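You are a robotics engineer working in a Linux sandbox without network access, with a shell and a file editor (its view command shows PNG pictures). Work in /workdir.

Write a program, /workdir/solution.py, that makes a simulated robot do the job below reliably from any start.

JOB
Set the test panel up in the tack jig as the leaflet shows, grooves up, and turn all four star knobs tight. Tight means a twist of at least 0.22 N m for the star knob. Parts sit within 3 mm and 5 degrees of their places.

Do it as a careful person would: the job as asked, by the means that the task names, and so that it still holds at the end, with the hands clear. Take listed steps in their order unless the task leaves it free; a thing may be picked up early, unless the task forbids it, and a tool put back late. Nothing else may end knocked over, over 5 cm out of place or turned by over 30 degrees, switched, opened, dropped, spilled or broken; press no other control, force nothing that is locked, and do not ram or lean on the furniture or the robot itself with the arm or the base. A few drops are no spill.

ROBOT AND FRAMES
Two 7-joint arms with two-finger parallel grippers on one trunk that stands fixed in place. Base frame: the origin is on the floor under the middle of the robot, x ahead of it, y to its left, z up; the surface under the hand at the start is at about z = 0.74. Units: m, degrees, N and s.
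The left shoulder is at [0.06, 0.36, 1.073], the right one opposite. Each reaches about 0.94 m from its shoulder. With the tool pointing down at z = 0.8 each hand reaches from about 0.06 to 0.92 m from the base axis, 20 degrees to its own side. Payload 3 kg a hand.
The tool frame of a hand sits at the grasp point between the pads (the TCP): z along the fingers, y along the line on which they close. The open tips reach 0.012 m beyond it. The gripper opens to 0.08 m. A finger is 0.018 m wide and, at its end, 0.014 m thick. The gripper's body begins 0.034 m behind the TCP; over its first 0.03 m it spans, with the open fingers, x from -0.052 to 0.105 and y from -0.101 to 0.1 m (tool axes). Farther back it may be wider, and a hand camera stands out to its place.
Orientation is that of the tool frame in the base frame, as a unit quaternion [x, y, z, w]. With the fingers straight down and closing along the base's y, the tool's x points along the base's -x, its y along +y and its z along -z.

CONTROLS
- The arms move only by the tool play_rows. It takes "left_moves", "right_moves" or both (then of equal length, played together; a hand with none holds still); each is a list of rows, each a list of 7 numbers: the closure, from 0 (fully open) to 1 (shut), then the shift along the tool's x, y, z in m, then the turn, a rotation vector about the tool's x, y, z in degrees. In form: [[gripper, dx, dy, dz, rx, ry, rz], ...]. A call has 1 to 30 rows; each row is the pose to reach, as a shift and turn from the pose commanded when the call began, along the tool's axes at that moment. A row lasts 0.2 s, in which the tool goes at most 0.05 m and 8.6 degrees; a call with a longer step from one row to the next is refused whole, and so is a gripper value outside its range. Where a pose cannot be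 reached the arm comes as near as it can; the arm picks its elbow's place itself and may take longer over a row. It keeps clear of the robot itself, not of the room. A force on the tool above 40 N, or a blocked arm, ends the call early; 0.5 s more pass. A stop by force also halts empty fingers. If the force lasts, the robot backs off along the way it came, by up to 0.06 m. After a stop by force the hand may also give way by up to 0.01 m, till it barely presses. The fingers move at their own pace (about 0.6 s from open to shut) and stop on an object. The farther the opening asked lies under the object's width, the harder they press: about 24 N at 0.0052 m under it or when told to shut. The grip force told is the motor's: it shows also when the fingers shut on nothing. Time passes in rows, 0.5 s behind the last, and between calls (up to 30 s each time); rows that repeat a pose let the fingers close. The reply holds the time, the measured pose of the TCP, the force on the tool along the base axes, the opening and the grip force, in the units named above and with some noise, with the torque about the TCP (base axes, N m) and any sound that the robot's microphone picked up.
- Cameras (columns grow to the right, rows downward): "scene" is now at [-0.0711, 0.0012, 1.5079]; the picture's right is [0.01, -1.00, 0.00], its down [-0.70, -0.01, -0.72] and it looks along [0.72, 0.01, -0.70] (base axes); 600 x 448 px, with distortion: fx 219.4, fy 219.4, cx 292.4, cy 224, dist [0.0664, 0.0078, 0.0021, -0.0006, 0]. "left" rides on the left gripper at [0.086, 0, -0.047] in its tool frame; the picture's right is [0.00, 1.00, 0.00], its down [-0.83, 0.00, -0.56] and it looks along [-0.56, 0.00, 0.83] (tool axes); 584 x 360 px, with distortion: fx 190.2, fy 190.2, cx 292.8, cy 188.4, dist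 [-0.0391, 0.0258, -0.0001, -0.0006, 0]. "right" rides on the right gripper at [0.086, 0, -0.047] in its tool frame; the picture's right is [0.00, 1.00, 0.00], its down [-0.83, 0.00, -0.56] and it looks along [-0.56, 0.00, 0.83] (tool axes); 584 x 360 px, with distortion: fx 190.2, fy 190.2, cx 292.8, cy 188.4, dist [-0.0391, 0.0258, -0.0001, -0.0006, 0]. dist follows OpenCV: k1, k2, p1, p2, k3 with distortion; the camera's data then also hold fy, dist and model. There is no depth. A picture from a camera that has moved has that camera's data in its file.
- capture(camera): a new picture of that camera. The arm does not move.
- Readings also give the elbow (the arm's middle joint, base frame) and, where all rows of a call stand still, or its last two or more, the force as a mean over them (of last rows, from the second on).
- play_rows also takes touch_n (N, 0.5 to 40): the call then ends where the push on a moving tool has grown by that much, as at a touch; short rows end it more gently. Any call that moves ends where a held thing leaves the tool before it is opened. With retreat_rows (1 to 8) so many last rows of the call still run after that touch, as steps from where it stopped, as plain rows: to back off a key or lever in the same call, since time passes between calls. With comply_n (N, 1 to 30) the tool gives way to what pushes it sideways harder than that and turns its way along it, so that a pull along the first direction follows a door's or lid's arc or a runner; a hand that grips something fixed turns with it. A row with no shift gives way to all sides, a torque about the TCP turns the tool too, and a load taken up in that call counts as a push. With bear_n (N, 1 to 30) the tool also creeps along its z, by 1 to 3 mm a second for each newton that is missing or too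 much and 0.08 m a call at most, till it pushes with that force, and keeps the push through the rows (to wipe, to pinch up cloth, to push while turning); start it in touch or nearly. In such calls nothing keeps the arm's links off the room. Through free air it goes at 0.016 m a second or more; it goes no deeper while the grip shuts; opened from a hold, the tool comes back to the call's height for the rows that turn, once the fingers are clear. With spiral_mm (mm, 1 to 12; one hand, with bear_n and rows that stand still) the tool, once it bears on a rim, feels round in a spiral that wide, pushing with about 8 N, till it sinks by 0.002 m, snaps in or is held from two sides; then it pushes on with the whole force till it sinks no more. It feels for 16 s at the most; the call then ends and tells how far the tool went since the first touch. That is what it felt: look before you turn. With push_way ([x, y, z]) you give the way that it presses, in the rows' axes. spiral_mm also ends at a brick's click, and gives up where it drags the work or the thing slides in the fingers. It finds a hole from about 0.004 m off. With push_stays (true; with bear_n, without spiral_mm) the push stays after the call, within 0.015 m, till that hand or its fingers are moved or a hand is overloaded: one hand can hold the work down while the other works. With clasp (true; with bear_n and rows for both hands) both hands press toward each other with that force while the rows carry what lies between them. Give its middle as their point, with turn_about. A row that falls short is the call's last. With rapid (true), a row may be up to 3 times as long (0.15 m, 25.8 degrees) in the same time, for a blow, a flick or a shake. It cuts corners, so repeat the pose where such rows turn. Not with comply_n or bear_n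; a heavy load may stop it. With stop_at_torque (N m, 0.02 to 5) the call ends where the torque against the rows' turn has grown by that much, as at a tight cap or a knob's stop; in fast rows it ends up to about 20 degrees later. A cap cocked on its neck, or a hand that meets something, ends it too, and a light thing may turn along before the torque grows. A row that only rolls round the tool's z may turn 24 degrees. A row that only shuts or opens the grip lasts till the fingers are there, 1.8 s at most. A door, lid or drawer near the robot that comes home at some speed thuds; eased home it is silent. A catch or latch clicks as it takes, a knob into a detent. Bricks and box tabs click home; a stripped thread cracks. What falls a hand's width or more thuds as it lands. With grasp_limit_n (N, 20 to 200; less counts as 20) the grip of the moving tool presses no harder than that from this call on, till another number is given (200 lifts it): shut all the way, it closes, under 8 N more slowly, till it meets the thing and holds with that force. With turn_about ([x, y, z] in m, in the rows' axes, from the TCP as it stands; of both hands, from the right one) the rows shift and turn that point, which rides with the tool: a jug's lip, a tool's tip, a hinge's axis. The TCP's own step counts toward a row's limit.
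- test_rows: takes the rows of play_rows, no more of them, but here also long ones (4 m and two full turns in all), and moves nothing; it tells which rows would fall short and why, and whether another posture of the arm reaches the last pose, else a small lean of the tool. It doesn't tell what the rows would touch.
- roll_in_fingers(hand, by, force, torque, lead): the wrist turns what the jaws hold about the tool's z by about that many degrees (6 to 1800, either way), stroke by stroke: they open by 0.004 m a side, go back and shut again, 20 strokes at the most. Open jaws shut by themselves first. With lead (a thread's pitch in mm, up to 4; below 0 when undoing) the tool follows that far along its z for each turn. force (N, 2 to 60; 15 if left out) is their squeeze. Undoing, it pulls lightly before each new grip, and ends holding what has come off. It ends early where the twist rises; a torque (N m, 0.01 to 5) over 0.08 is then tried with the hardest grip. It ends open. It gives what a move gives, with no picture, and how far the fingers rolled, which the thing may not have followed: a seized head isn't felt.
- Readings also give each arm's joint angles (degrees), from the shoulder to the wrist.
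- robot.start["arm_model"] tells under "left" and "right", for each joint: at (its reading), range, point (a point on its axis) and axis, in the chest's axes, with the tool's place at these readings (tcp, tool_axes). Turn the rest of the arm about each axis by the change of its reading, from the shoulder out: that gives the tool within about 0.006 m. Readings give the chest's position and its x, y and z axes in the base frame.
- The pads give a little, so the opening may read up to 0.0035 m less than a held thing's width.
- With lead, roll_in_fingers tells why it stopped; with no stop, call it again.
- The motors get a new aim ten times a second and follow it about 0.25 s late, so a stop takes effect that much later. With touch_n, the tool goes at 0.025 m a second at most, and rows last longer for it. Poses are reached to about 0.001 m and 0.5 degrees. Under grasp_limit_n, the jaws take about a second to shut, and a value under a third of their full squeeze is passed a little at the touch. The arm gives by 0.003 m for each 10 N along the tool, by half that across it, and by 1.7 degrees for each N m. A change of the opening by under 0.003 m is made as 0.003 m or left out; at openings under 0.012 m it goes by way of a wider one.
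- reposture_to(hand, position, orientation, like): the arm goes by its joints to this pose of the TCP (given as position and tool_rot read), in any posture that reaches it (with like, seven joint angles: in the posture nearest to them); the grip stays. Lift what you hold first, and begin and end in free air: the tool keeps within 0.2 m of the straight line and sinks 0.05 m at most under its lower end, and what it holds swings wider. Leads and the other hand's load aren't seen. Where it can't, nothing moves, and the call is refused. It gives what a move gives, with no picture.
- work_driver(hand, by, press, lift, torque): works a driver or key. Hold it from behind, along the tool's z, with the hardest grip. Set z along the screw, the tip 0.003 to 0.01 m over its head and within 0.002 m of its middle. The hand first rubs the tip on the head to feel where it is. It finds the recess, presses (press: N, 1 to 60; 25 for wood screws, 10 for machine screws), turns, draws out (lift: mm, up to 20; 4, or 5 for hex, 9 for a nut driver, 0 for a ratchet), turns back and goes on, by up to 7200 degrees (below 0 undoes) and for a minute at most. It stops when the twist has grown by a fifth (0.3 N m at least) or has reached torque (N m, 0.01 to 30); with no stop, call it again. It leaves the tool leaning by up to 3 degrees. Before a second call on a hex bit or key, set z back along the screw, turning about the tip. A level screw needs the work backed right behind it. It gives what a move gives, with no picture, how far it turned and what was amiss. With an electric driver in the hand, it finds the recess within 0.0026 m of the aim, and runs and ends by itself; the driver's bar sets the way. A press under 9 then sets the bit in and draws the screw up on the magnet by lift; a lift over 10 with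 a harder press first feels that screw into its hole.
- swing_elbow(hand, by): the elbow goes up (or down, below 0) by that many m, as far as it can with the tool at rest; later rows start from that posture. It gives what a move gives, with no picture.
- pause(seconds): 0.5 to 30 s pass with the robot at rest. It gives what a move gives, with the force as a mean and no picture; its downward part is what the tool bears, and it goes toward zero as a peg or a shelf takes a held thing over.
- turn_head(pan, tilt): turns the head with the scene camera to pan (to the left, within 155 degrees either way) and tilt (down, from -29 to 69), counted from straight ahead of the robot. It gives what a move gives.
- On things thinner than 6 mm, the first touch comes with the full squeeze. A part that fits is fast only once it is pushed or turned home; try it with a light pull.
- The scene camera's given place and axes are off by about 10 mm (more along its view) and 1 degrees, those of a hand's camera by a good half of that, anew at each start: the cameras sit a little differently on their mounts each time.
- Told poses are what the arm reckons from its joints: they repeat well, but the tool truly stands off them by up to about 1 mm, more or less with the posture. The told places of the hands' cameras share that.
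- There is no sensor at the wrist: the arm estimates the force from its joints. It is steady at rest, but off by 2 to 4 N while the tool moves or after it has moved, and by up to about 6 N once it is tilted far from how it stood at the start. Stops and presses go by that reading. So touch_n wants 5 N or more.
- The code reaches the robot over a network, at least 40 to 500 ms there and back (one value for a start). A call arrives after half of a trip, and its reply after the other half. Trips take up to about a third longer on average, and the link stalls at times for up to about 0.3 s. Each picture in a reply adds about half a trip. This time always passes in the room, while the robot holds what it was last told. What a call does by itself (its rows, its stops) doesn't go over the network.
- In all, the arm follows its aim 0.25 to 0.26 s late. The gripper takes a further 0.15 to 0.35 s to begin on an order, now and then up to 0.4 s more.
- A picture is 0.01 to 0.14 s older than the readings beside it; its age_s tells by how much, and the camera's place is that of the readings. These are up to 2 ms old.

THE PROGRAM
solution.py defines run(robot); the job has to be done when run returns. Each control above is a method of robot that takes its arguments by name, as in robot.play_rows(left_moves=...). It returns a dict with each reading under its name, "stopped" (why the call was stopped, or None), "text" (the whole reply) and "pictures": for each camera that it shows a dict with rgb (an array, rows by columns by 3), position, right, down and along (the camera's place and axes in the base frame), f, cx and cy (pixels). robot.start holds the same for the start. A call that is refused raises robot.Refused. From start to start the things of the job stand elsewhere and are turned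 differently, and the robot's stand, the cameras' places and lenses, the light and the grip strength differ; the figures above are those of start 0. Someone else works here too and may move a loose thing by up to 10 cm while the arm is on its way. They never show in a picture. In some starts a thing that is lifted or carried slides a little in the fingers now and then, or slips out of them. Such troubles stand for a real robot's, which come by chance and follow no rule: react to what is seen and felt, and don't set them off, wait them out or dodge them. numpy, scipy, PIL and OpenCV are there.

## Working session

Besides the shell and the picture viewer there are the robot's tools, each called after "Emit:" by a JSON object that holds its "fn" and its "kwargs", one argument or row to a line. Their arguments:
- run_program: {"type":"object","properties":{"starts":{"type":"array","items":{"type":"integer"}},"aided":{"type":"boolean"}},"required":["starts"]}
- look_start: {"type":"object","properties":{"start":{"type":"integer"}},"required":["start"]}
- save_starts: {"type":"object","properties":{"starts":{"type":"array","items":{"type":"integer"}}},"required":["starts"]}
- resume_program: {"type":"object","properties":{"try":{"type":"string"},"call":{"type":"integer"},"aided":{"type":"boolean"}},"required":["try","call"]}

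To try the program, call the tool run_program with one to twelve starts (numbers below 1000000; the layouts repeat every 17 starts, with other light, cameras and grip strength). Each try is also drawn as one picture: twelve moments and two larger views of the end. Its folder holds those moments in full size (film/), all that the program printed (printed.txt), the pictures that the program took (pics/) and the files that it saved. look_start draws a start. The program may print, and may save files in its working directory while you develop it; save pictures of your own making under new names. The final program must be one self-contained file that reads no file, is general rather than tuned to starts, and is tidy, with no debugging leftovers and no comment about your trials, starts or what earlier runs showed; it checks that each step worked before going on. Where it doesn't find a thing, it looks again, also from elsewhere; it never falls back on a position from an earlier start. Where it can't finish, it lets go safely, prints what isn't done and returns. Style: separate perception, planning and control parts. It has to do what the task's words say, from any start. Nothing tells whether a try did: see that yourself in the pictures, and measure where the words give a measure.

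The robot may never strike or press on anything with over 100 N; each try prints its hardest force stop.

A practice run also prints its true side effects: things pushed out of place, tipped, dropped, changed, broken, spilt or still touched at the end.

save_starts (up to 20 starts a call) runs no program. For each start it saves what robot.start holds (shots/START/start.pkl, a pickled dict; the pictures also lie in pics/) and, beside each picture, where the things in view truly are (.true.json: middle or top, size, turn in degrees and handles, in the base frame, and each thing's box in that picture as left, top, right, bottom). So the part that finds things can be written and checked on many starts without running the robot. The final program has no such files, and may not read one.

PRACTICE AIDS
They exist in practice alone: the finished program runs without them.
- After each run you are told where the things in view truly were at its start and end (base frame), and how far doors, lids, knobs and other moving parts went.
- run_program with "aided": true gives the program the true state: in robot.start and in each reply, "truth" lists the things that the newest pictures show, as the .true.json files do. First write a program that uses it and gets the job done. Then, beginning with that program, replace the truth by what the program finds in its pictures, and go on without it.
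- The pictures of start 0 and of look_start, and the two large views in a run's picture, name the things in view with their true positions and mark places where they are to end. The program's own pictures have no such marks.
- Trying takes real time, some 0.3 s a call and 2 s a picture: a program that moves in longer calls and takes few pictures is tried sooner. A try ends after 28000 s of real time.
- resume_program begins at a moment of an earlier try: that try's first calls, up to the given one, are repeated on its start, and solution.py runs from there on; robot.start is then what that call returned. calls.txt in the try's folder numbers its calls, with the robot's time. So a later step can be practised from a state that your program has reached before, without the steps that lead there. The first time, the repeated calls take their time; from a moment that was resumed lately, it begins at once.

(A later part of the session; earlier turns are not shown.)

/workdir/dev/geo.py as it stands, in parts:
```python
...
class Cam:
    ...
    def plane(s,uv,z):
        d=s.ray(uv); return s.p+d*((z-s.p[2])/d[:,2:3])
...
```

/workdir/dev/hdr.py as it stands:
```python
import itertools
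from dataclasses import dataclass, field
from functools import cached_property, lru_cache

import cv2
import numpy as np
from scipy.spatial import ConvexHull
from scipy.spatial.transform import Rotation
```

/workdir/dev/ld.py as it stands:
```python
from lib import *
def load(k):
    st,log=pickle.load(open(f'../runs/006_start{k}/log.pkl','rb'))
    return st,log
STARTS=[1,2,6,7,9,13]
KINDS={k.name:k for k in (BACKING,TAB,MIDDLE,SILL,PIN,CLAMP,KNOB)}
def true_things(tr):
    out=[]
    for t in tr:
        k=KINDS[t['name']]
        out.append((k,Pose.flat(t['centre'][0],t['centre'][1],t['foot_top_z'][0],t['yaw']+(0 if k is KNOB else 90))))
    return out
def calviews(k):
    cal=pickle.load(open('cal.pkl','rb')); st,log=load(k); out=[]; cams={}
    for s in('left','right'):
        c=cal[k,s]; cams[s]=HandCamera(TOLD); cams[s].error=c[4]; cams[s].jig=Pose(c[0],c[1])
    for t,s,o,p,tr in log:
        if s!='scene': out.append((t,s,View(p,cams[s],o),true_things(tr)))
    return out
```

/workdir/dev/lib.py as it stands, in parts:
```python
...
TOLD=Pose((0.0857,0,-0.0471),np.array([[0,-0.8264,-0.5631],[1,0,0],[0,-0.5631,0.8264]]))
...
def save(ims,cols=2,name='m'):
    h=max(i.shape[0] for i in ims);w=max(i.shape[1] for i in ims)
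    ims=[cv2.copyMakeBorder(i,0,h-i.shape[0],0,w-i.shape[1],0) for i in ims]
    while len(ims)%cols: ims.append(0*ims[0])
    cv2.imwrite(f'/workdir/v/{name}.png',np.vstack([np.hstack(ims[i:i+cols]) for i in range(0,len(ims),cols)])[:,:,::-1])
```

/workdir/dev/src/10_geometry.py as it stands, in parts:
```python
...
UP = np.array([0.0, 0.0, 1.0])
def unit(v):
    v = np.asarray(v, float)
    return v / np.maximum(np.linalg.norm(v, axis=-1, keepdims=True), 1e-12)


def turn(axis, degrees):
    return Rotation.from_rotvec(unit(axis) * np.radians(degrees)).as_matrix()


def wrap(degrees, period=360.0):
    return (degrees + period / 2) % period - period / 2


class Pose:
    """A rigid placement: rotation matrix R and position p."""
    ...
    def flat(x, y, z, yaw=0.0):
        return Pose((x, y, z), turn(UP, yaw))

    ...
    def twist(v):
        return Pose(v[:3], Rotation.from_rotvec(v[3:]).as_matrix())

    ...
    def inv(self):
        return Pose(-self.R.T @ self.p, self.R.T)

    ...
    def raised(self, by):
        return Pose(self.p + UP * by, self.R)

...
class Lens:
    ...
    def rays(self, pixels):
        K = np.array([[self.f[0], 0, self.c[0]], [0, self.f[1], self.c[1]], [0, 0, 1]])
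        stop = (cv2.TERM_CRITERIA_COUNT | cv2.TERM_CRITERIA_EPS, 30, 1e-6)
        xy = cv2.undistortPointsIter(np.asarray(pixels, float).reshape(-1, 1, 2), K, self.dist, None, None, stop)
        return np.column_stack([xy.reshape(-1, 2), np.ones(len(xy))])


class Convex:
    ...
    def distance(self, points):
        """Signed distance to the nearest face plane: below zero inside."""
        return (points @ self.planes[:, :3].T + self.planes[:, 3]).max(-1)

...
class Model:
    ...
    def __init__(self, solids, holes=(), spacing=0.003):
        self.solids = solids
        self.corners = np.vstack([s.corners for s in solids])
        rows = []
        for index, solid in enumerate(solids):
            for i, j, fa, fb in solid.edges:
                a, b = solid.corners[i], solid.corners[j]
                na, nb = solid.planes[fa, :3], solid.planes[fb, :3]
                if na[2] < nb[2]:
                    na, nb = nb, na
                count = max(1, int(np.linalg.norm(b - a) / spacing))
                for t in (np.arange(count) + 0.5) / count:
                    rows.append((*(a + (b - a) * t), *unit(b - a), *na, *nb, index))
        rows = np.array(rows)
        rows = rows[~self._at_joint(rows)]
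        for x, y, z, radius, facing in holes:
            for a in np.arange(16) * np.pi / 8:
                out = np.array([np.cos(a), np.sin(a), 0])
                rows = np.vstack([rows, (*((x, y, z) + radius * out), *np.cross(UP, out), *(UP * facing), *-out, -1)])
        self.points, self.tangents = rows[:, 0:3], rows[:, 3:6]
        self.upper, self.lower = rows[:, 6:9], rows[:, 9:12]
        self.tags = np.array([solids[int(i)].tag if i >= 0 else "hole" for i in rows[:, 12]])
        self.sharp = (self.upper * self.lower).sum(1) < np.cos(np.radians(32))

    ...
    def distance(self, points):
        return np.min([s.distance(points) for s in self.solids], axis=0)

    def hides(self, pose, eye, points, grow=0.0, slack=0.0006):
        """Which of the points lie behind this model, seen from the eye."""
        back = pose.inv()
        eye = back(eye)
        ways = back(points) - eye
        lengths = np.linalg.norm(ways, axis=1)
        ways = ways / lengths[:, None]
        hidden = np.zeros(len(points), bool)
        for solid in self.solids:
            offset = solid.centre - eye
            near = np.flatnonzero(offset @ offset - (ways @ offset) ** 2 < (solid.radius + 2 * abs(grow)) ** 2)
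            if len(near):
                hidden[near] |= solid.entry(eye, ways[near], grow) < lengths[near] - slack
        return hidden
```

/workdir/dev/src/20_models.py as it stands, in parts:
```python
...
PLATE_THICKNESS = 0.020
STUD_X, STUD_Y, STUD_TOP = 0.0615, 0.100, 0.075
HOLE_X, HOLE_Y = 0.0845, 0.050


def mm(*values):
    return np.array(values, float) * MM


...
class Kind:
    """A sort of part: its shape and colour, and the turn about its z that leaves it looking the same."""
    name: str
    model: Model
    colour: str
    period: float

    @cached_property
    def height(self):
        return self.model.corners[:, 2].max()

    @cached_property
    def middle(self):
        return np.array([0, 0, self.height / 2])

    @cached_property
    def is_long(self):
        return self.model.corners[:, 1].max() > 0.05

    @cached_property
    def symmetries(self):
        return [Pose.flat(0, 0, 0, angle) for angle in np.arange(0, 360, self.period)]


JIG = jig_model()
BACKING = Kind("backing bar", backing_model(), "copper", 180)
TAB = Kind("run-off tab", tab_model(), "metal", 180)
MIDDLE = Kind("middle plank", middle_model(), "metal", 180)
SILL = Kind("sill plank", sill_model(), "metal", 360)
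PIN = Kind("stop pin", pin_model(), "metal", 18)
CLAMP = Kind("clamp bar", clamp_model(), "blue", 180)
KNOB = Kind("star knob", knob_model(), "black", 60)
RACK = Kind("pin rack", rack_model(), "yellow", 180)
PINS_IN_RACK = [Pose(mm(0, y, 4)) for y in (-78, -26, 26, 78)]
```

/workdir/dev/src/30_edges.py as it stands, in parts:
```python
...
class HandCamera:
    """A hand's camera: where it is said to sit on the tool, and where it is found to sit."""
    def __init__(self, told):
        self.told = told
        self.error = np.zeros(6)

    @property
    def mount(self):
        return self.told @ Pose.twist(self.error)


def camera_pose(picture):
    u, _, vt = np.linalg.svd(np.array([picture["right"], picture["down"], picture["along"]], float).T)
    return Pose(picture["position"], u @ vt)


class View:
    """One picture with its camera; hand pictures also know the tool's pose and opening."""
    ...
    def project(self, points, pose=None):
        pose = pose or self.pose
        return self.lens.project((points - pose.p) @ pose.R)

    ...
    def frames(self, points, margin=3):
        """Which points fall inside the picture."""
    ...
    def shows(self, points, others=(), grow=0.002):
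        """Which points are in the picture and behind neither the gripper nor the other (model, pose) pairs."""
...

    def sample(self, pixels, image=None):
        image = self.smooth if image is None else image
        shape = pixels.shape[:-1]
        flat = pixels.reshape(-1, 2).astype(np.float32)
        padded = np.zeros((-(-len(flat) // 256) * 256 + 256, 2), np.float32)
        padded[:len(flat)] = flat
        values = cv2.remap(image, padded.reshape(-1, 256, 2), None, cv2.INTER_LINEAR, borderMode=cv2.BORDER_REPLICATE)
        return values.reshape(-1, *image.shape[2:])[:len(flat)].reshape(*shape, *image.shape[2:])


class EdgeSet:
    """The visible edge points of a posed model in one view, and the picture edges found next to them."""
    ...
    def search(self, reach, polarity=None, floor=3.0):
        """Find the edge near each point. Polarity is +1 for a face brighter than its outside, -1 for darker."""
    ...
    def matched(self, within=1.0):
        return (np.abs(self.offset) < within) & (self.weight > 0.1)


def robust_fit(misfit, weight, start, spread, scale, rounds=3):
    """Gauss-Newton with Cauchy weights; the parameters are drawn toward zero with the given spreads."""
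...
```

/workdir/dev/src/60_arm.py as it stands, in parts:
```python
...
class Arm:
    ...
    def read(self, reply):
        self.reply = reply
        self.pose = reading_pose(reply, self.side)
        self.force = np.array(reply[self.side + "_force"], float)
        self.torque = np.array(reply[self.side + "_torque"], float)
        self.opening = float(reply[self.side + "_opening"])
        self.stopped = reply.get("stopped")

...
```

View /workdir/v/m.png

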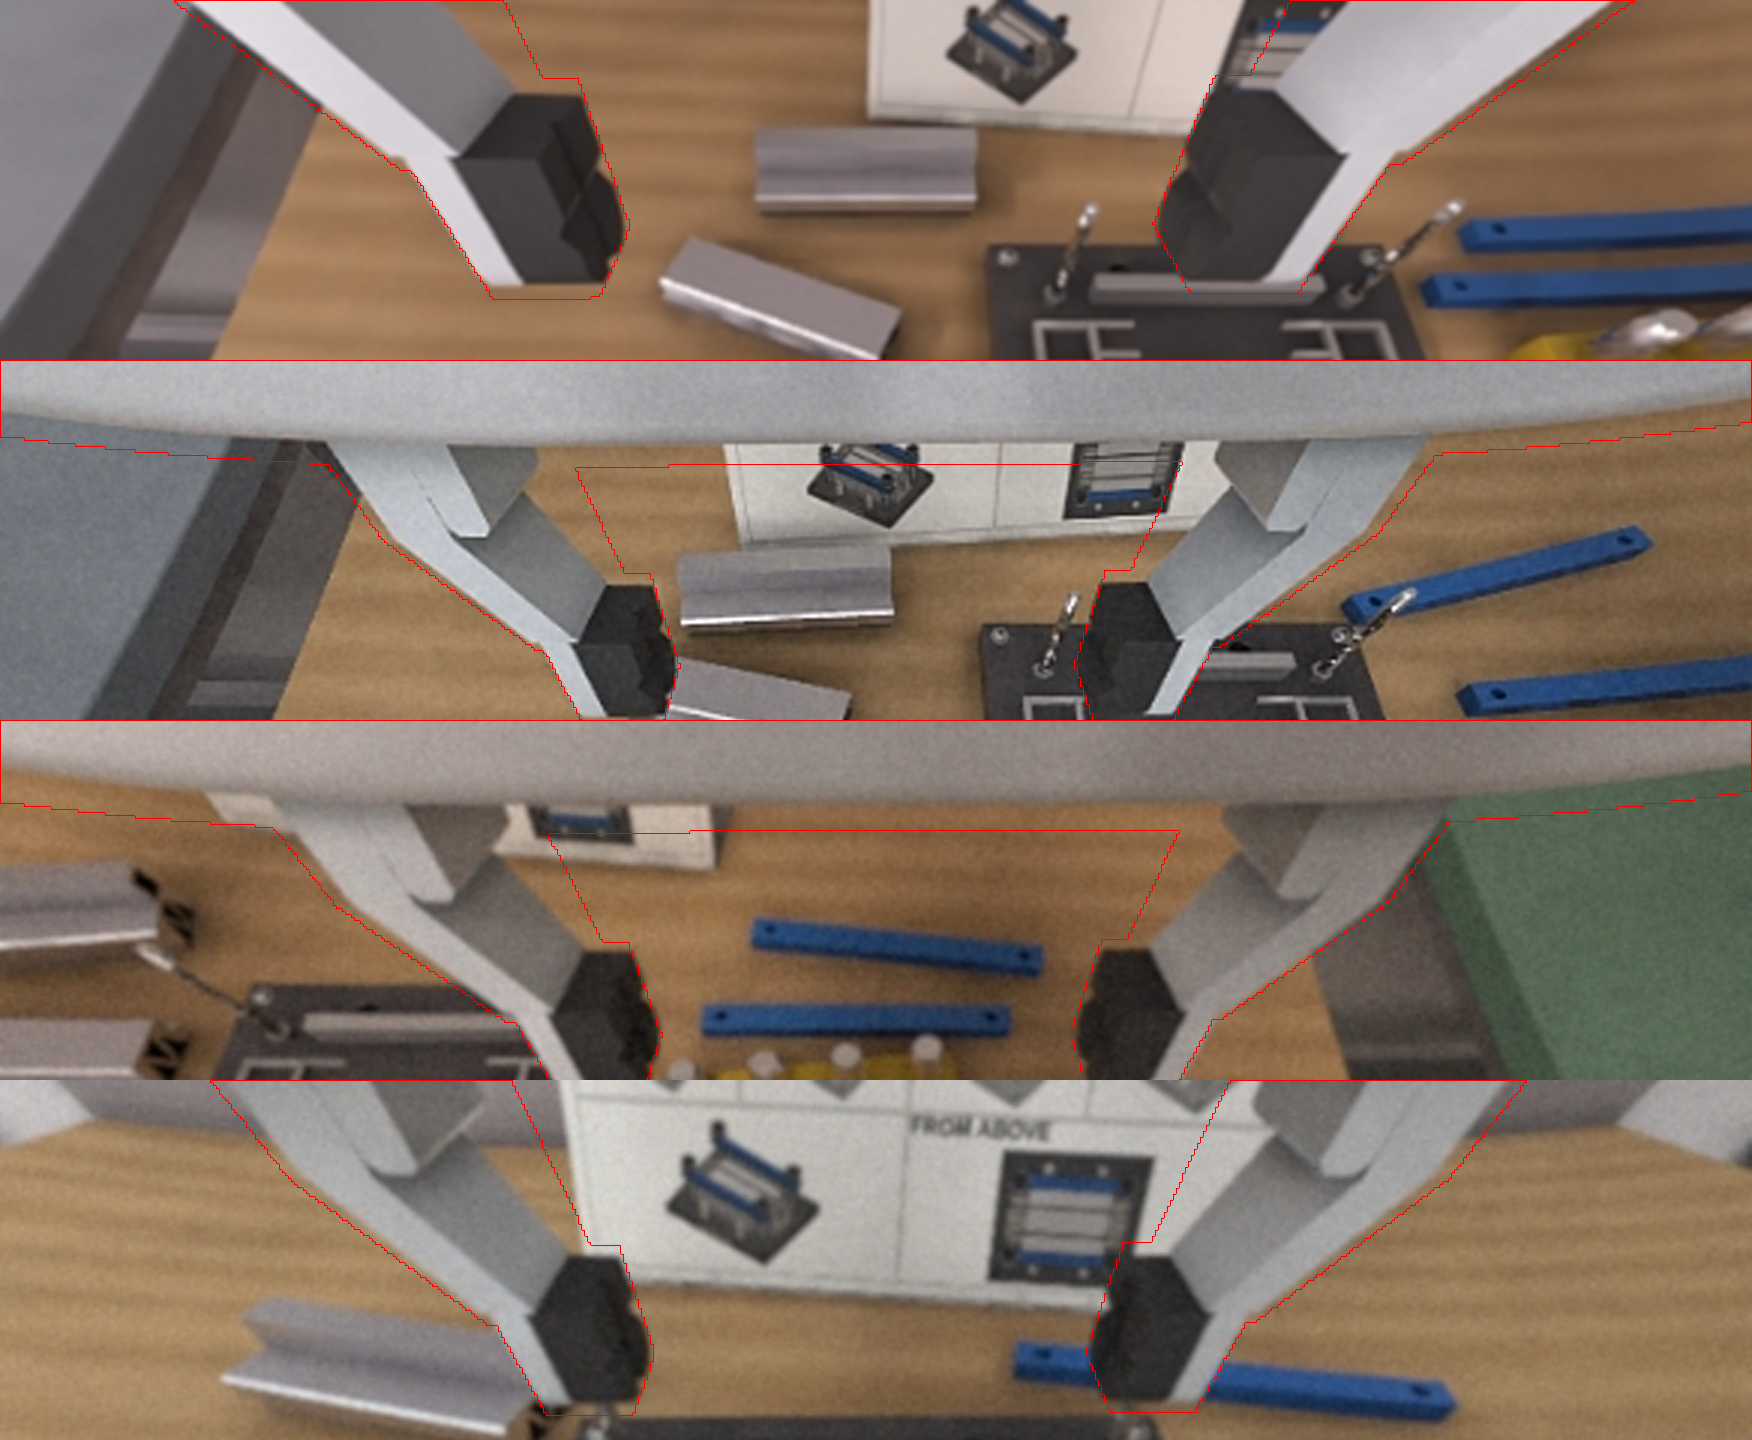

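```bash
cd /workdir/dev; python - <<'EOF'
p='src/30_edges.py'; s=open(p).read()
s=s.replace('''        self.error = np.zeros(6)

    @property
    def mount(self):
        return self.told @ Pose.twist(self.error)
''','''        self.error = np.zeros(6)
        self.table_tone = None

    @property
    def mount(self):
        return self.told @ Pose.twist(self.error)
''')
s=s.replace('''def camera_pose(picture):''','''def ramp(values, low, high):
    return np.clip((values - low) / (high - low), 0, 1)


def camera_pose(picture):''')
s=s.replace('''    def sample(self, pixels, image=None):''','''    @cached_property
    def tone(self):
        """Per pixel: log(red / green), log(blue / green) and log(green)."""
        logs = np.log(cv2.GaussianBlur(self.rgb.astype(np.float32), (0, 0), 0.9) + 4)
        return np.dstack([logs[..., 0] - logs[..., 1], logs[..., 2] - logs[..., 1], logs[..., 1]])

    @cached_property
    def colours(self):
        """How much each pixel looks like each material, judged against the table top in the same picture."""
        table = self.camera.table_tone
        for _ in range(2):
            like = self.tone[(np.abs(self.tone - table) < (0.06, 0.08, 0.9)).all(-1)]
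            if len(like) > 3000:
                table = np.median(like, axis=0)
        red, blue, light = np.moveaxis(self.tone - table.astype(np.float32), -1, 0)
        neutral = ramp(blue, 0.10, 0.24) * ramp(blue, 0.58, 0.44)
        return {"metal": neutral * ramp(light, -0.50, -0.22),
                "black": np.maximum(neutral * ramp(light, -0.15, -0.40), ramp(light, -0.7, -1.0) * ramp(red, 0.2, 0.1)),
                "blue": ramp(blue, 0.40, 0.60),
                "copper": ramp(red, 0.07, 0.20),
                "yellow": ramp(blue, -0.25, -0.55) * ramp(red, 0.25, 0.12),
                "table": ramp(np.abs(blue), 0.20, 0.10) * ramp(np.abs(red), 0.14, 0.07) * ramp(light, -1.0, -0.7)}

    @cached_property
    def clear(self):
        """A mask of the pixels that the gripper leaves free."""
        h, w = self.rgb.shape[:2]
        pixels = np.stack(np.meshgrid(np.arange(0, w, 2), np.arange(0, h, 2)), -1)
        free = self.shows(self.pose(unit(self.lens.rays(pixels)) * 0.3), grow=0.001).reshape(pixels.shape[:2])
        return cv2.resize(cv2.erode(free.astype(np.float32), np.ones((3, 3))), (w, h))

    def sample(self, pixels, image=None):''')
open(p,'w').write(s)
EOF
cat > src/40_finding.py <<'EOF'
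# ======================================================================
# Perception: finding the jig and the parts
# ======================================================================

@dataclass(eq=False)
class Thing:
    kind: Kind
    pose: Pose
    score: float = 0.0

    @property
    def body(self):
        return self.kind.model, self.pose

    @property
    def centre(self):
        return self.pose(self.kind.middle)


class TopView:
    """Several pictures laid over each other as one map of a level plane."""

    CELL = 0.002

    def __init__(self, views, low, high):
        self.views = views
        self.xs, self.ys = (np.arange(low[k], high[k], self.CELL) for k in (0, 1))
        self.layers = {}

    def points(self, z):
        return np.stack(np.meshgrid(self.xs, self.ys, [z], indexing="ij"), -1).reshape(-1, 3)

    def layer(self, colour, z):
        """The share of this colour in each cell at height z, and whether the cell is seen at all."""
        if z not in self.layers:
            points, self.layers[z] = self.points(z), []
            for view in self.views:
                pixels = view.project(points)
                way = view.pose.p - points
                fineness = way[:, 2] / np.linalg.norm(way, axis=1) ** 3
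                self.layers[z].append((pixels, view.frames(points) * view.sample(pixels, view.clear) * ramp(fineness, 1.5, 40)))
        weight = sum(w for _, w in self.layers[z])
        total = sum(w * view.sample(pixels, view.colours[colour]) for view, (pixels, w) in zip(self.views, self.layers[z]))
        shape = len(self.xs), len(self.ys)
        return (total / np.maximum(weight, 1e-6)).reshape(shape).astype(np.float32), (weight > 1e-3).reshape(shape)

    def rectangles(self, colour, z, half, yaws, count, taken=(), least=0.3):
        """The best places (score, x, y, yaw) for a rectangle of this colour and half size, clear of taken things."""
        share, seen = self.layer(colour, z)
        for thing in taken:
            local = thing.pose.inv()(self.points(z))[:, :2]
            inside = (np.abs(local) < thing.kind.model.corners[:, :2].max(0) + 0.002).all(1).reshape(share.shape)
            share[inside] = 0
        seen = seen.astype(np.float32)
        share *= seen
        reach = int((np.hypot(*half) + 0.012) / self.CELL)
        grid = np.stack(np.meshgrid(*[np.arange(-reach, reach + 1) * self.CELL] * 2, [0], indexing="ij"), -1)[:, :, 0]
        best, best_yaw = np.full(share.shape, -1.0), np.zeros(share.shape)
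        for yaw in yaws:
            beyond = (np.abs((grid @ turn(UP, yaw))[..., :2]) - half).max(-1)
            means = []
            for kernel in (ramp(beyond, 0.001, -0.001), ramp(np.abs(beyond - 0.006), 0.005, 0.003)):
                kernel = (kernel / kernel.sum()).astype(np.float32)
                total, cover = (cv2.filter2D(a, -1, kernel, borderType=cv2.BORDER_CONSTANT) for a in (share, seen))
                means.append((total, cover))
            score = means[0][0] / np.maximum(means[0][1], 0.75) - means[1][0] / np.maximum(means[1][1], 0.2)
            best_yaw[score > best] = yaw
            best = np.maximum(best, score)
        found = []
        while len(found) < count and best.max() > least:
            i, j = np.unravel_index(best.argmax(), best.shape)
            found.append((best[i, j], self.xs[i], self.ys[j], best_yaw[i, j]))
            local = Pose.flat(self.xs[i], self.ys[j], z, best_yaw[i, j]).inv()(self.points(z))[:, :2]
            best[(np.abs(local) < np.array(half) * 1.4 + 0.004).all(1).reshape(best.shape)] = -1
        return found


def nudged(pose, v):
    """The pose shifted by v[0:3] and turned about the vertical by v[3] radians."""
    return Pose(pose.p + v[:3], turn(UP, np.degrees(v[3])) @ pose.R)


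def jig_edges(model, facing_upper, facing_lower):
    fittings = np.isin(model.tags, ("frame", "rail", "hole"))
    return (model.upper[:, 2] > 0.99) & (fittings | ((model.tags == "plate") & (facing_lower < 0)))


JIG_POLARITY = np.where(JIG.tags == "plate", 0, 1)


def find_jig(views, table_z):
    """The rough pose of the jig: the dark rectangle of its plate."""
    z = table_z + PLATE_THICKNESS
    top = TopView(views, (0.35, -0.5), (1.1, 0.5))
    found = top.rectangles("black", z, (0.110, 0.140), np.arange(-45, 46, 3), 1, least=0.35)
    return Pose.flat(found[0][1], found[0][2], z, found[0][3]) if found else None


def calibrate(views, jig):
    """Fit the jig's pose and the camera's mounting error to pictures from several sides; None if they don't agree."""
    camera, x = views[0].camera, np.zeros(10)
    for reach in (12, 12, 9, 7, 5, 4, 3, 2, 2):
        sets = [EdgeSet(view, JIG, nudged(jig, x), choose=jig_edges).search(reach, JIG_POLARITY) for view in views]

        def misfit(v):
            return np.concatenate([e.misfit(nudged(jig, v), e.view.told @ Pose.twist(v[4:])) for e in sets])

        spread = [0.05, 0.05, 0.01, 0.2] + [0.01] * 3 + [0.02] * 3
        x, _ = robust_fit(misfit, np.concatenate([e.weight for e in sets]), x, spread, max(reach / 4, 0.5))
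        camera.error = x[4:]
    return nudged(jig, x) if np.concatenate([e.matched() for e in sets]).mean() > 0.8 else None


def top_edges(model, facing_upper, facing_lower):
    return model.upper[:, 2] > 0.6


def fit_upright(kind, pose, views, others=(), reaches=(6, 4, 3, 2)):
    """Slide and turn an upright part till its edges meet those in the pictures."""
    x = np.zeros(4)
    views = [v for v in views if v.frames(pose(kind.model.corners)).mean() > 0.3]
    for reach in reaches if views else ():
        sets = [EdgeSet(view, kind.model, nudged(pose, x), others, top_edges).search(reach) for view in views]
        x, _ = robust_fit(lambda v: np.concatenate([e.misfit(nudged(pose, v)) for e in sets]),
                          np.concatenate([e.weight for e in sets]), x, (0.01, 0.01, 1e-5, 0.2), max(reach / 4, 0.5), 2)
    pose = nudged(pose, x)
    return Thing(kind, pose, likeness(kind, pose, views, others))


def likeness(kind, pose, views, others=()):
    """From 0 to 1: how well the pictures show this part at this pose, by its colour and its edges."""
    points, normals = kind.model.skin
    tops = pose(points[(normals @ pose.R.T)[:, 2] > 0.9])
    fills, edges = [], []
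    for view in views:
        seen = view.shows(tops, [(kind.model, pose), *others])
        if seen.mean() > 0.25:
            fills.append(view.sample(view.project(tops[seen]), view.colours[kind.colour]))
            e = EdgeSet(view, kind.model, pose, others, top_edges).search(2.5, floor=4.0)
            edges.append(e.weight * np.exp(-0.5 * (e.offset / 0.8) ** 2))
    if not edges or not len(np.concatenate(edges)):
        return 0.0
    return float(ramp(np.concatenate(fills).mean(), 0.2, 0.8) * np.concatenate(edges).mean())


def guesses(kind, top, table_z, count, taken):
    """Rough poses at which the map shows something like this part's top."""
    half = kind.model.corners[:, :2].max(0)
    z = table_z + kind.height
    yaws = np.arange(0, 180, 3 if kind.is_long else 15)
    if kind in (MIDDLE, SILL):
        half, z = (0.024, 0.080), table_z + 0.027
    elif kind is KNOB:
        half, yaws = (0.015, 0.015), (0,)
    elif kind is PIN:
        half, yaws = (0.009, 0.009), (0,)
    return [Pose.flat(x, y, table_z, yaw) for _, x, y, yaw in top.rectangles(kind.colour, z, half, yaws, count, taken)]


def variants(kind, guess):
    """The poses worth fitting for a rough one: other turns that look alike from afar, and side steps."""
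    turns = {SILL: (0, 180), TAB: (0, 90), KNOB: (0, 20, 40)}.get(kind, (0,))
    steps = (-0.006, 0, 0.006) if kind in (MIDDLE, SILL) else (0,)
    return [guess @ Pose.flat(step, 0, 0, angle) for angle in turns for step in steps]


def overlap(a, b):
    return (a.kind.model.distance(a.pose.inv()(b.pose(b.kind.model.cloud))) < -0.003).any()


def find_parts(top, table_z, wanted, known=(), least=0.3):
    """Upright parts on the table: up to wanted[kind] of each kind, apart from the known things."""
    found = []
    for group in ((RACK,), (CLAMP,), (BACKING,), (MIDDLE, SILL), (KNOB,), (TAB,), (PIN,)):
        kinds = [kind for kind in group if wanted.get(kind)]
        if not kinds:
            continue
        taken = [*known, *found]
        others = [thing.body for thing in taken]
        fits = []
        for guess in guesses(kinds[0], top, table_z, sum(wanted[kind] for kind in kinds) + 2, taken):
            near = sorted(top.views, key=lambda view: np.linalg.norm(view.pose.p - guess.p))[:4]
            tries = [fit_upright(kind, pose, near, others) for kind in group for pose in variants(kind, guess)]
            fits.append(max(tries, key=lambda thing: thing.score))
        for thing in sorted(fits, key=lambda thing: -thing.score):
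            room = sum(other.kind is thing.kind for other in found) < wanted.get(thing.kind, 0)
            if room and thing.score > least and not any(overlap(other, thing) for other in [*known, *found]):
                found.append(thing)
                if thing.kind is RACK and wanted.get(PIN):
                    pins = [fit_upright(PIN, thing.pose @ place, top.views) for place in PINS_IN_RACK]
                    found += [pin for pin in pins if pin.score > least]
    return found
EOF
cat > t_find.py <<'EOF'
from ld import *
import time,sys
JK=Kind('jig',JIG,'black',180)
for k in STARTS if len(sys.argv)<2 else [int(a) for a in sys.argv[1:]]:
    cv=calviews(k)
    for s in('left','right'):
        v=[v for t,sd,v,th in cv if sd==s][0]
        g=np.stack(np.meshgrid(np.arange(.55,.95,.01),np.arange(-.55,.55,.01),[.74]),-1).reshape(-1,3); g=g[v.shows(g)]
        v.camera.table_tone=np.median(v.sample(v.project(g),v.tone),0)
    t0=time.time()
    st,log=load(k); raw=[]
    for t,s,o,p,tr in log[:2]:
        c=HandCamera(TOLD); c.table_tone=[v for t,sd,v,th in cv if sd==s][0].camera.table_tone; raw.append(View(p,c,o))
    J=find_jig(raw,0.74); print('start',k,'jig',J.p.round(3),round(J.yaw),round(time.time()-t0,1))
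    views=[v for t,s,v,th in cv if t!='jig']
    top=TopView(views,(0.45,-0.6),(1.05,0.6))
    found=find_parts(top,0.74,{RACK:1,CLAMP:2,BACKING:2,MIDDLE:1,SILL:2,KNOB:4,TAB:4,PIN:4},[Thing(JK,views[0].camera.jig)])
    th=cv[-1][3]
    print(len(found),round(time.time()-t0,1))
    for f in found:
        same=[p for kk,p in th if kk is f.kind]
        if same:
            p=min(same,key=lambda p:np.linalg.norm(p.p-f.pose.p)); d=(p.inv()@f.pose)
            e=f'{(d.p[:2]*1000).round(1)} {wrap(d.yaw,f.kind.period):.1f}' if np.linalg.norm(d.p)<.03 else '-'
        else: e=''
        print(f' {f.kind.name[:6]} {f.score:.2f} {e};',end='')
    print()
EOF
python t_find.py
```

```text
start 1 jig [0.748 0.044 0.76 ] 0 1.7
20 29.4
 pin ra 0.37 ; stop p 0.55 [0.1 0.1] 2.5; stop p 0.57 [-0.4 -0.8] 1.7; stop p 0.60 [-0.7 -0.7] -3.1; stop p 0.51 [-0.1 -0.9] 3.4; clamp  0.84 [-0.9 -0.4] 0.5; clamp  0.80 [-0.9 -1.3] 0.4; backin 0.42 [-0.1 -0.1] -0.2; backin 0.35 [ 0.7 -0.4] 0.2; sill p 0.67 [-0.2  0.6] -0.2; middle 0.60 [ 0.4 -0.8] 0.0; sill p 0.56 [ 1.4 -1.2] 0.3; star k 0.58 [-0.8 -2.4] 1.1; star k 0.56 -; star k 0.47 -; star k 0.45 -; run-of 0.83 [-0.7 -2.1] -0.4; run-of 0.77 [-1.  -0.7] 0.2; run-of 0.77 [ 0.  -1.3] 0.5; run-of 0.58 [-0.3 -0.9] -0.4;
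start 2 jig [0.756 0.046 0.76 ] 0 1.4
17 23.7
 clamp  0.85 [-0.2  0.2] 0.5; clamp  0.85 [-0.2 -0.3] 0.1; backin 0.52 [ 0.7 -0.2] 0.3; sill p 0.78 [-0.6  0.1] 0.0; middle 0.77 [ 0.9 -0.4] 0.1; sill p 0.67 [ 0.9 -1.1] -0.3; star k 0.49 -; star k 0.45 -; star k 0.43 -; run-of 0.82 [ 0.3 -0.5] 0.8; run-of 0.69 [ 0.2 -0.2] 0.2; run-of 0.64 [-0.4  0.1] 0.3; run-of 0.52 [0.  0.8] 0.1; stop p 0.57 [2.2 2.2] -5.1; stop p 0.57 [1.5 0.2] -5.6; stop p 0.56 [1.5 0.5] -5.7; stop p 0.56 [1.5 1.3] -4.4;
start 6 jig [0.752 0.052 0.76 ] 0 1.7
20 30.1
 pin ra 0.40 ; stop p 0.59 [0.3 0.6] -6.2; stop p 0.61 [-0.4  0.6] -6.0; stop p 0.61 [-0.4  0.5] -1.9; stop p 0.66 [-0.5  0.3] -5.1; clamp  0.92 [-0.2  1.4] 0.7; clamp  0.89 [-0.4  0.4] 0.7; backin 0.60 [-0.6 -0.2] -0.8; backin 0.59 [-0.3 -0.2] 0.0; sill p 0.85 [ 0.4 -0.2] -0.1; sill p 0.85 [-0.1  0.1] -0.3; middle 0.83 [-0.3 -0.2] 0.3; star k 0.60 -; star k 0.59 -; star k 0.58 [-1.6  0.6] -0.0; star k 0.52 -; run-of 0.84 [-0.9  0.2] -0.7; run-of 0.84 [-1.4  1. ] 0.7; run-of 0.77 [-1.   0.5] 0.6; run-of 0.66 [-0.6 -0.1] 0.8;
start 7 jig [0.756 0.046 0.76 ] 3 1.9
20 28.5
 pin ra 0.37 ; stop p 0.65 [0.6 0.7] -1.3; stop p 0.65 [0.8 0.6] 0.4; stop p 0.60 [0.6 0.5] 5.1; stop p 0.57 [0.6 0.5] 2.2; clamp  0.90 [-0.1  0.3] -0.4; clamp  0.87 [0.2 1.1] 0.3; backin 0.64 [0.1 0.4] -0.3; backin 0.58 [-0.2  1. ] -0.0; sill p 0.85 [-0.7 -0.4] -0.1; middle 0.79 [0.1 0.3] -0.0; sill p 0.34 -; star k 0.57 -; star k 0.57 -; star k 0.55 [0.3 0.3] 1.6; star k 0.51 -; run-of 0.93 [ 0.1 -0.2] -0.1; run-of 0.82 [-0.4  0.7] 0.7; run-of 0.81 [-0.   0.4] -0.2; run-of 0.81 [ 0.  -0.1] 0.3;
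start 9 jig [0.754 0.042 0.76 ] 0 1.7
19 26.4
 clamp  0.76 [-0.6 -0.4] -0.2; clamp  0.75 [-0.5 -0.6] -0.1; backin 0.49 [-0.1  0.8] -0.6; backin 0.42 [-0.2  0.8] 0.9; sill p 0.71 [-1.  -0.8] 0.1; middle 0.69 [0.7 0.6] -0.2; sill p 0.64 [0.6 1. ] -0.6; star k 0.53 -; star k 0.53 -; star k 0.50 [ 0.2 -0.2] 0.2; star k 0.43 -; run-of 0.84 [0.2 0.8] -0.2; run-of 0.71 [-0.5  0.4] -0.0; run-of 0.68 [-0.3  0.2] 0.4; run-of 0.63 [-0.2  0.6] 0.5; stop p 0.50 [1.1 0.4] -8.7; stop p 0.49 [ 0.7 -0.7] -9.0; stop p 0.47 [2.  0.3] 9.0; stop p 0.42 -;
start 13 jig [0.748 0.054 0.76 ] 0 2.0
19 24.2
 clamp  0.80 [-1.1 -0.5] -0.4; clamp  0.60 [-1.5 -0.5] 0.6; backin 0.61 [0.6 0.2] -0.2; backin 0.59 [0.2 0.8] -0.7; sill p 0.81 [-0.9 -0.8] 0.1; middle 0.78 [0.9 0.4] -0.4; sill p 0.39 -; star k 0.57 [-1.5 -0.2] 0.4; star k 0.53 -; star k 0.50 -; star k 0.41 -; run-of 0.87 [-0.9  0.6] -0.2; run-of 0.81 [-0.6 -0.3] 0.2; run-of 0.77 [-0.8 -0.6] 0.3; run-of 0.57 [-0.   0.4] -0.0; stop p 0.56 -; stop p 0.54 [0.7 1.3] -5.3; stop p 0.52 [0.8 0.8] -5.2; stop p 0.52 [ 1.4 -0.4] -6.0;
```

```bash
cd /workdir/dev; python -m cProfile -s cumtime t_find.py 7 | head -40 | cut -c1-150; python - <<'EOF'
from ld import *
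for k in STARTS:
    cv=calviews(k)
    prev=None
    for i,(t,s,v,th) in enumerate(cv):
        cur={(kk.name,tuple(p.p.round(3).tolist())) for kk,p in th}
        if prev is not None and cur!=prev: print(k,i,t,s,v.tool.p.round(2),'gone',prev-cur,'new',cur-prev)
        prev=cur
EOF
```

```text
start 7 jig [0.756 0.046 0.76 ] 3 2.1
20 32.8
 pin ra 0.37 ; stop p 0.65 [0.6 0.7] -1.3; stop p 0.65 [0.8 0.6] 0.4; stop p 0.60 [0.6 0.5] 5.1; stop p 0.57 [0.6 0.5] 2.2; clamp  0.90 [-0.1  0.3] -0
         4493326 function calls (4478654 primitive calls) in 33.909 seconds

   Ordered by: cumulative time

   ncalls  tottime  percall  cumtime  percall filename:lineno(function)
    388/1    0.006    0.000   33.910   33.910 {built-in method builtins.exec}
        1    0.001    0.001   33.910   33.910 t_find.py:1(<module>)
        1    0.003    0.003   30.742   30.742 40_finding.py:171(find_parts)
        8    0.958    0.120   22.740    2.842 40_finding.py:47(rectangles)
        7    0.001    0.000   20.695    2.956 40_finding.py:146(guesses)
     1710    0.011    0.000   13.795    0.008 40_finding.py:64(<genexpr>)
     1140   13.785    0.012   13.785    0.012 {filter2D}
       90    0.046    0.001    9.899    0.110 40_finding.py:118(fit_upright)
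        8    0.270    0.034    5.203    0.650 40_finding.py:33(layer)
     1600    0.374    0.000    4.879    0.003 30_edges.py:118(__init__)
     1946    0.226    0.000    4.705    0.002 30_edges.py:63(shows)
    25624    1.503    0.000    3.925    0.000 10_geometry.py:211(hides)
    18484    0.958    0.000    3.373    0.000 30_edges.py:44(project)
    20864    2.491    0.000    3.122    0.000 10_geometry.py:80(project)
   109985    2.884    0.000    2.884    0.000 {method 'reduce' of 'numpy.ufunc' objects}
       56    0.004    0.000    2.113    0.038 __init__.py:1(<module>)
       90    0.024    0.000    2.096    0.023 40_finding.py:130(likeness)
      360    0.086    0.000    2.086    0.006 30_edges.py:180(robust_fit)
        1    0.000    0.000    2.051    2.051 40_finding.py:91(find_jig)
     2380    0.780    0.000    1.993    0.001 30_edges.py:54(frames)
     3600    0.037    0.000    1.905    0.001 40_finding.py:124(<lambda>)
    67181    1.850    0.000    1.876    0.000 10_geometry.py:39(__call__)
     1600    0.258    0.000    1.672    0.001 30_edges.py:150(search)
    13360    0.056    0.000    1.400    0.000 30_edges.py:172(misfit)
     1600    0.323    0.000    1.122    0.001 30_edges.py:143(profiles)
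    58352    0.382    0.000    1.104    0.000 _linalg.py:2623(norm)
    471/1    0.004    0.000    1.021    1.021 <frozen importlib._bootstrap>:1349(_find_and_load)
    470/1    0.003    0.000    1.021    1.021 <frozen importlib._bootstrap>:1304(_find_and_load_unlocked)
    450/1    0.002    0.000    1.021    1.021 <frozen importlib._bootstrap>:911(_load_unlocked)
    365/1    0.001    0.000    1.021    1.021 <frozen importlib._bootstrap_external>:1017(exec_module)
   1108/3    0.003    0.000    1.018    0.339 <frozen importlib._bootstrap>:480(_call_with_frames_removed)
        1    0.000    0.000    1.017    1.017 ld.py:1(<module>)
```

```bash
cd /workdir/dev; python - <<'EOF'
p='src/40_finding.py'; s=open(p).read()
a=s.index('class TopView:'); b=s.index('def nudged(')
s=s[:a]+'''class TopView:
    """Several pictures laid over each other as one map of a level plane."""

    CELL = 0.0025

    def __init__(self, views, low, high):
        self.views = views
        xs, ys = (np.arange(low[k], high[k], self.CELL) for k in (0, 1))
        self.cells = np.stack(np.meshgrid(xs, ys, indexing="ij"), -1)

    def layer(self, colour, z):
        """The share of this colour in each cell at height z; near and steep views count most, unseen cells are 0.4."""
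        points = np.dstack([self.cells, np.full(self.cells.shape[:2], z)]).astype(np.float32)
        total, weight = 0.4e-4, 1e-4
        for view in self.views:
            way = view.pose.p - points
            fineness = ramp(way[..., 2] / np.linalg.norm(way, axis=-1) ** 3, 1.5, 40)
            share, clear = np.moveaxis(view.sample(view.project(points), np.dstack([view.colours[colour], view.clear])), -1, 0)
            total, weight = total + fineness * clear * share, weight + fineness * clear
        return (total / weight).astype(np.float32)

    def within(self, pose, half):
        return (np.abs((self.cells - pose.p[:2]) @ pose.R[:2, :2]) < half).all(-1)

    def rectangles(self, colour, z, half, yaws, count, taken=(), least=0.3):
        """The best level poses for a rectangle of this colour and half size, clear of the taken things."""
        share = self.layer(colour, z)
        for thing in taken:
            share[self.within(thing.pose, thing.kind.half + 0.002)] = 0
        reach = int((np.hypot(*half) + 0.012) / self.CELL)
        grid = np.stack(np.meshgrid(*[np.arange(-reach, reach + 1) * self.CELL] * 2, indexing="ij"), -1)
        best, best_yaw = np.full(share.shape, -1.0), np.zeros(share.shape)
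        for yaw in yaws:
            beyond = (np.abs(grid @ turn(UP, yaw)[:2, :2]) - half).max(-1)
            inside, ring = ramp(beyond, 0.001, -0.001), ramp(np.abs(beyond - 0.006), 0.005, 0.003)
            score = cv2.filter2D(share, -1, (inside / inside.sum() - ring / ring.sum()).astype(np.float32))
            best_yaw[score > best] = yaw
            best = np.maximum(best, score)
        found = []
        while len(found) < count and best.max() > least:
            cell = np.unravel_index(best.argmax(), best.shape)
            found.append(Pose.flat(*self.cells[cell], z, best_yaw[cell]))
            best[self.within(found[-1], np.array(half) * 1.4 + 0.004)] = -1
        return found


'''+s[b:]
s=s.replace("    return Pose.flat(found[0][1], found[0][2], z, found[0][3]) if found else None","    return found[0] if found else None")
a=s.index('def guesses('); b=s.index('def variants(')
s=s[:a]+'''def guesses(kind, top, table_z, count, taken):
    """Rough poses at which the map shows something like this part's top."""
    half, height, foot = kind.half, kind.height, table_z
    yaws = np.arange(0, 180, 3 if kind.is_long else 15)
    if kind in (MIDDLE, SILL):
        half, height = (0.024, 0.080), 0.027
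    elif kind is KNOB:
        half, yaws = (0.015, 0.015), (0,)
    elif kind is PIN:
        half, yaws, foot = (0.009, 0.009), (0,), table_z + RACK_FLOOR
    return [pose.raised(-height) for pose in top.rectangles(kind.colour, foot + height, half, yaws, count, taken)]


'''+s[b:]
s=s.replace('''                if thing.kind is RACK and wanted.get(PIN):
                    pins = [fit_upright(PIN, thing.pose @ place, top.views) for place in PINS_IN_RACK]
                    found += [pin for pin in pins if pin.score > least]
''','')
open(p,'w').write(s)
p='src/20_models.py'; s=open(p).read()
s=s.replace('''    @cached_property
    def middle(self):''','''    @cached_property
    def half(self):
        return self.model.corners[:, :2].max(0)

    @cached_property
    def middle(self):''')
s=s.replace("PINS_IN_RACK = [Pose(mm(0, y, 4)) for y in (-78, -26, 26, 78)]\n","").replace("PINS_IN_RACK = [Pose(mm(0, y, 4)) for y in (-78, -26, 26, 78)]","")
s=s.replace("HOLE_X, HOLE_Y = 0.0845, 0.050\n","HOLE_X, HOLE_Y = 0.0845, 0.050\nRACK_FLOOR = 0.004\n")
open(p,'w').write(s)
p='src/30_edges.py'; s=open(p).read()
s=s.replace("return cv2.resize(cv2.erode(free.astype(np.float32), np.ones((3, 3))), (w, h))","return cv2.resize(cv2.erode(free.astype(np.float32), np.ones((3, 3)), borderValue=0), (w, h))")
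open(p,'w').write(s)
p='src/10_geometry.py'; s=open(p).read()
s=s.replace('''        hidden = np.zeros(len(points), bool)
        for solid in self.solids:
''','''        hidden = np.zeros(len(points), bool)
        in_line = eye @ eye - (ways @ eye) ** 2 < (self.radius + 2 * abs(grow)) ** 2
        for solid in self.solids if in_line.any() else ():
''')
s=s.replace('''        self.corners = np.vstack([s.corners for s in solids])
''','''        self.corners = np.vstack([s.corners for s in solids])
        self.radius = np.linalg.norm(self.corners, axis=1).max()
''')
open(p,'w').write(s)
EOF
cat >> lib.py <<'EOF'
def overlay(view,things,scale=2,flip=True,crop=None,label=True):
    im=cv2.resize(view.rgb,None,fx=scale,fy=scale,interpolation=cv2.INTER_CUBIC)
    txt=[]
    for t in things:
        e=EdgeSet(view,t.kind.model,t.pose)
        for p in e.pixels: cv2.circle(im,tuple(np.round((p+.5)*scale-.5).astype(int)),0 if scale<3 else 1,(0,255,0),-1)
        if len(e.pixels) and label: txt.append((e.pixels.mean(0)*scale,f'{t.kind.name[:4]}{t.score:.2f}'))
    if flip: im=np.ascontiguousarray(im[::-1,::-1])
    for p,s in txt:
        if flip: p=np.array(im.shape[1::-1])-p
        cv2.putText(im,s,tuple(p.astype(int)),0,0.45,(255,255,0),1)
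    if crop is not None: im=im[int(crop[1]*scale):int(crop[3]*scale),int(crop[0]*scale):int(crop[2]*scale)]
    return im
EOF
cat >> t_find.py <<'EOF'
    if len(sys.argv)>1: 
        ims=globals().get('ims',[]); ims+=[overlay(views[i],found,1.5) for i in (2,6)]; save(ims)
EOF
python t_find.py 7 13 9
```

```text
start 7 jig [0.755 0.045 0.76 ] 3 0.7
16 11.1
 pin ra 0.37 ; clamp  0.90 [-0.1  0.3] -0.4; clamp  0.87 [0.2 1.1] 0.3; backin 0.64 [0.1 0.4] -0.4; backin 0.58 [-0.1  1. ] -0.1; sill p 0.85 [-0.7 -0.4] -0.1; sill p 0.81 [0.6 0. ] -0.2; middle 0.79 [0.1 0.3] -0.0; star k 0.57 -; star k 0.56 -; star k 0.55 [0.3 0.3] 1.8; star k 0.51 -; run-of 0.93 [ 0.1 -0.2] -0.1; run-of 0.82 [-0.4  0.7] 0.7; run-of 0.81 [-0.   0.4] -0.1; run-of 0.81 [ 0.  -0.1] 0.2;
start 13 jig [0.748 0.053 0.76 ] 0 0.6
19 9.9
 clamp  0.80 [-1.1 -0.5] -0.4; clamp  0.60 [-1.6 -0.5] 0.7; backin 0.62 [0.5 0.2] -0.2; backin 0.60 [0.5 0.8] -0.6; sill p 0.81 [-0.9 -0.8] 0.1; middle 0.78 [0.9 0.4] -0.4; sill p 0.33 -; star k 0.56 [-1.5 -0.2] 0.5; star k 0.53 -; star k 0.50 -; star k 0.41 -; run-of 0.87 [-0.9  0.7] -0.2; run-of 0.81 [-0.6 -0.3] 0.3; run-of 0.77 [-0.8 -0.6] 0.3; run-of 0.57 [-0.   0.4] -0.0; stop p 0.66 [-0.8 -0.4] -1.8; stop p 0.64 [-1.1 -0.1] -1.4; stop p 0.59 [-0.6 -0.9] -2.2; stop p 0.57 [-0.6 -0.7] 7.6;
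start 9 jig [0.755 0.043 0.76 ] 0 0.6
19 11.0
 clamp  0.76 [-0.6 -0.4] -0.2; clamp  0.74 [-0.5 -0.6] -0.1; backin 0.49 [-0.2  0.8] -0.6; backin 0.41 [0.  0.8] 1.0; sill p 0.71 [-1.  -0.8] 0.1; middle 0.69 [0.7 0.6] -0.2; sill p 0.64 [0.7 1. ] -0.6; star k 0.53 -; star k 0.53 -; star k 0.50 [ 0.2 -0.2] 0.1; star k 0.43 -; run-of 0.84 [0.2 0.8] -0.3; run-of 0.71 [-0.5  0.5] -0.0; run-of 0.68 [-0.3  0.1] 0.3; run-of 0.63 [-0.2  0.6] 0.5; stop p 0.63 [-0.8 -0.1] -6.8; stop p 0.61 [-0.5  0. ] 6.8; stop p 0.61 [0.  0.5] -7.1; stop p 0.58 [-0.3  0.3] 5.2;
```

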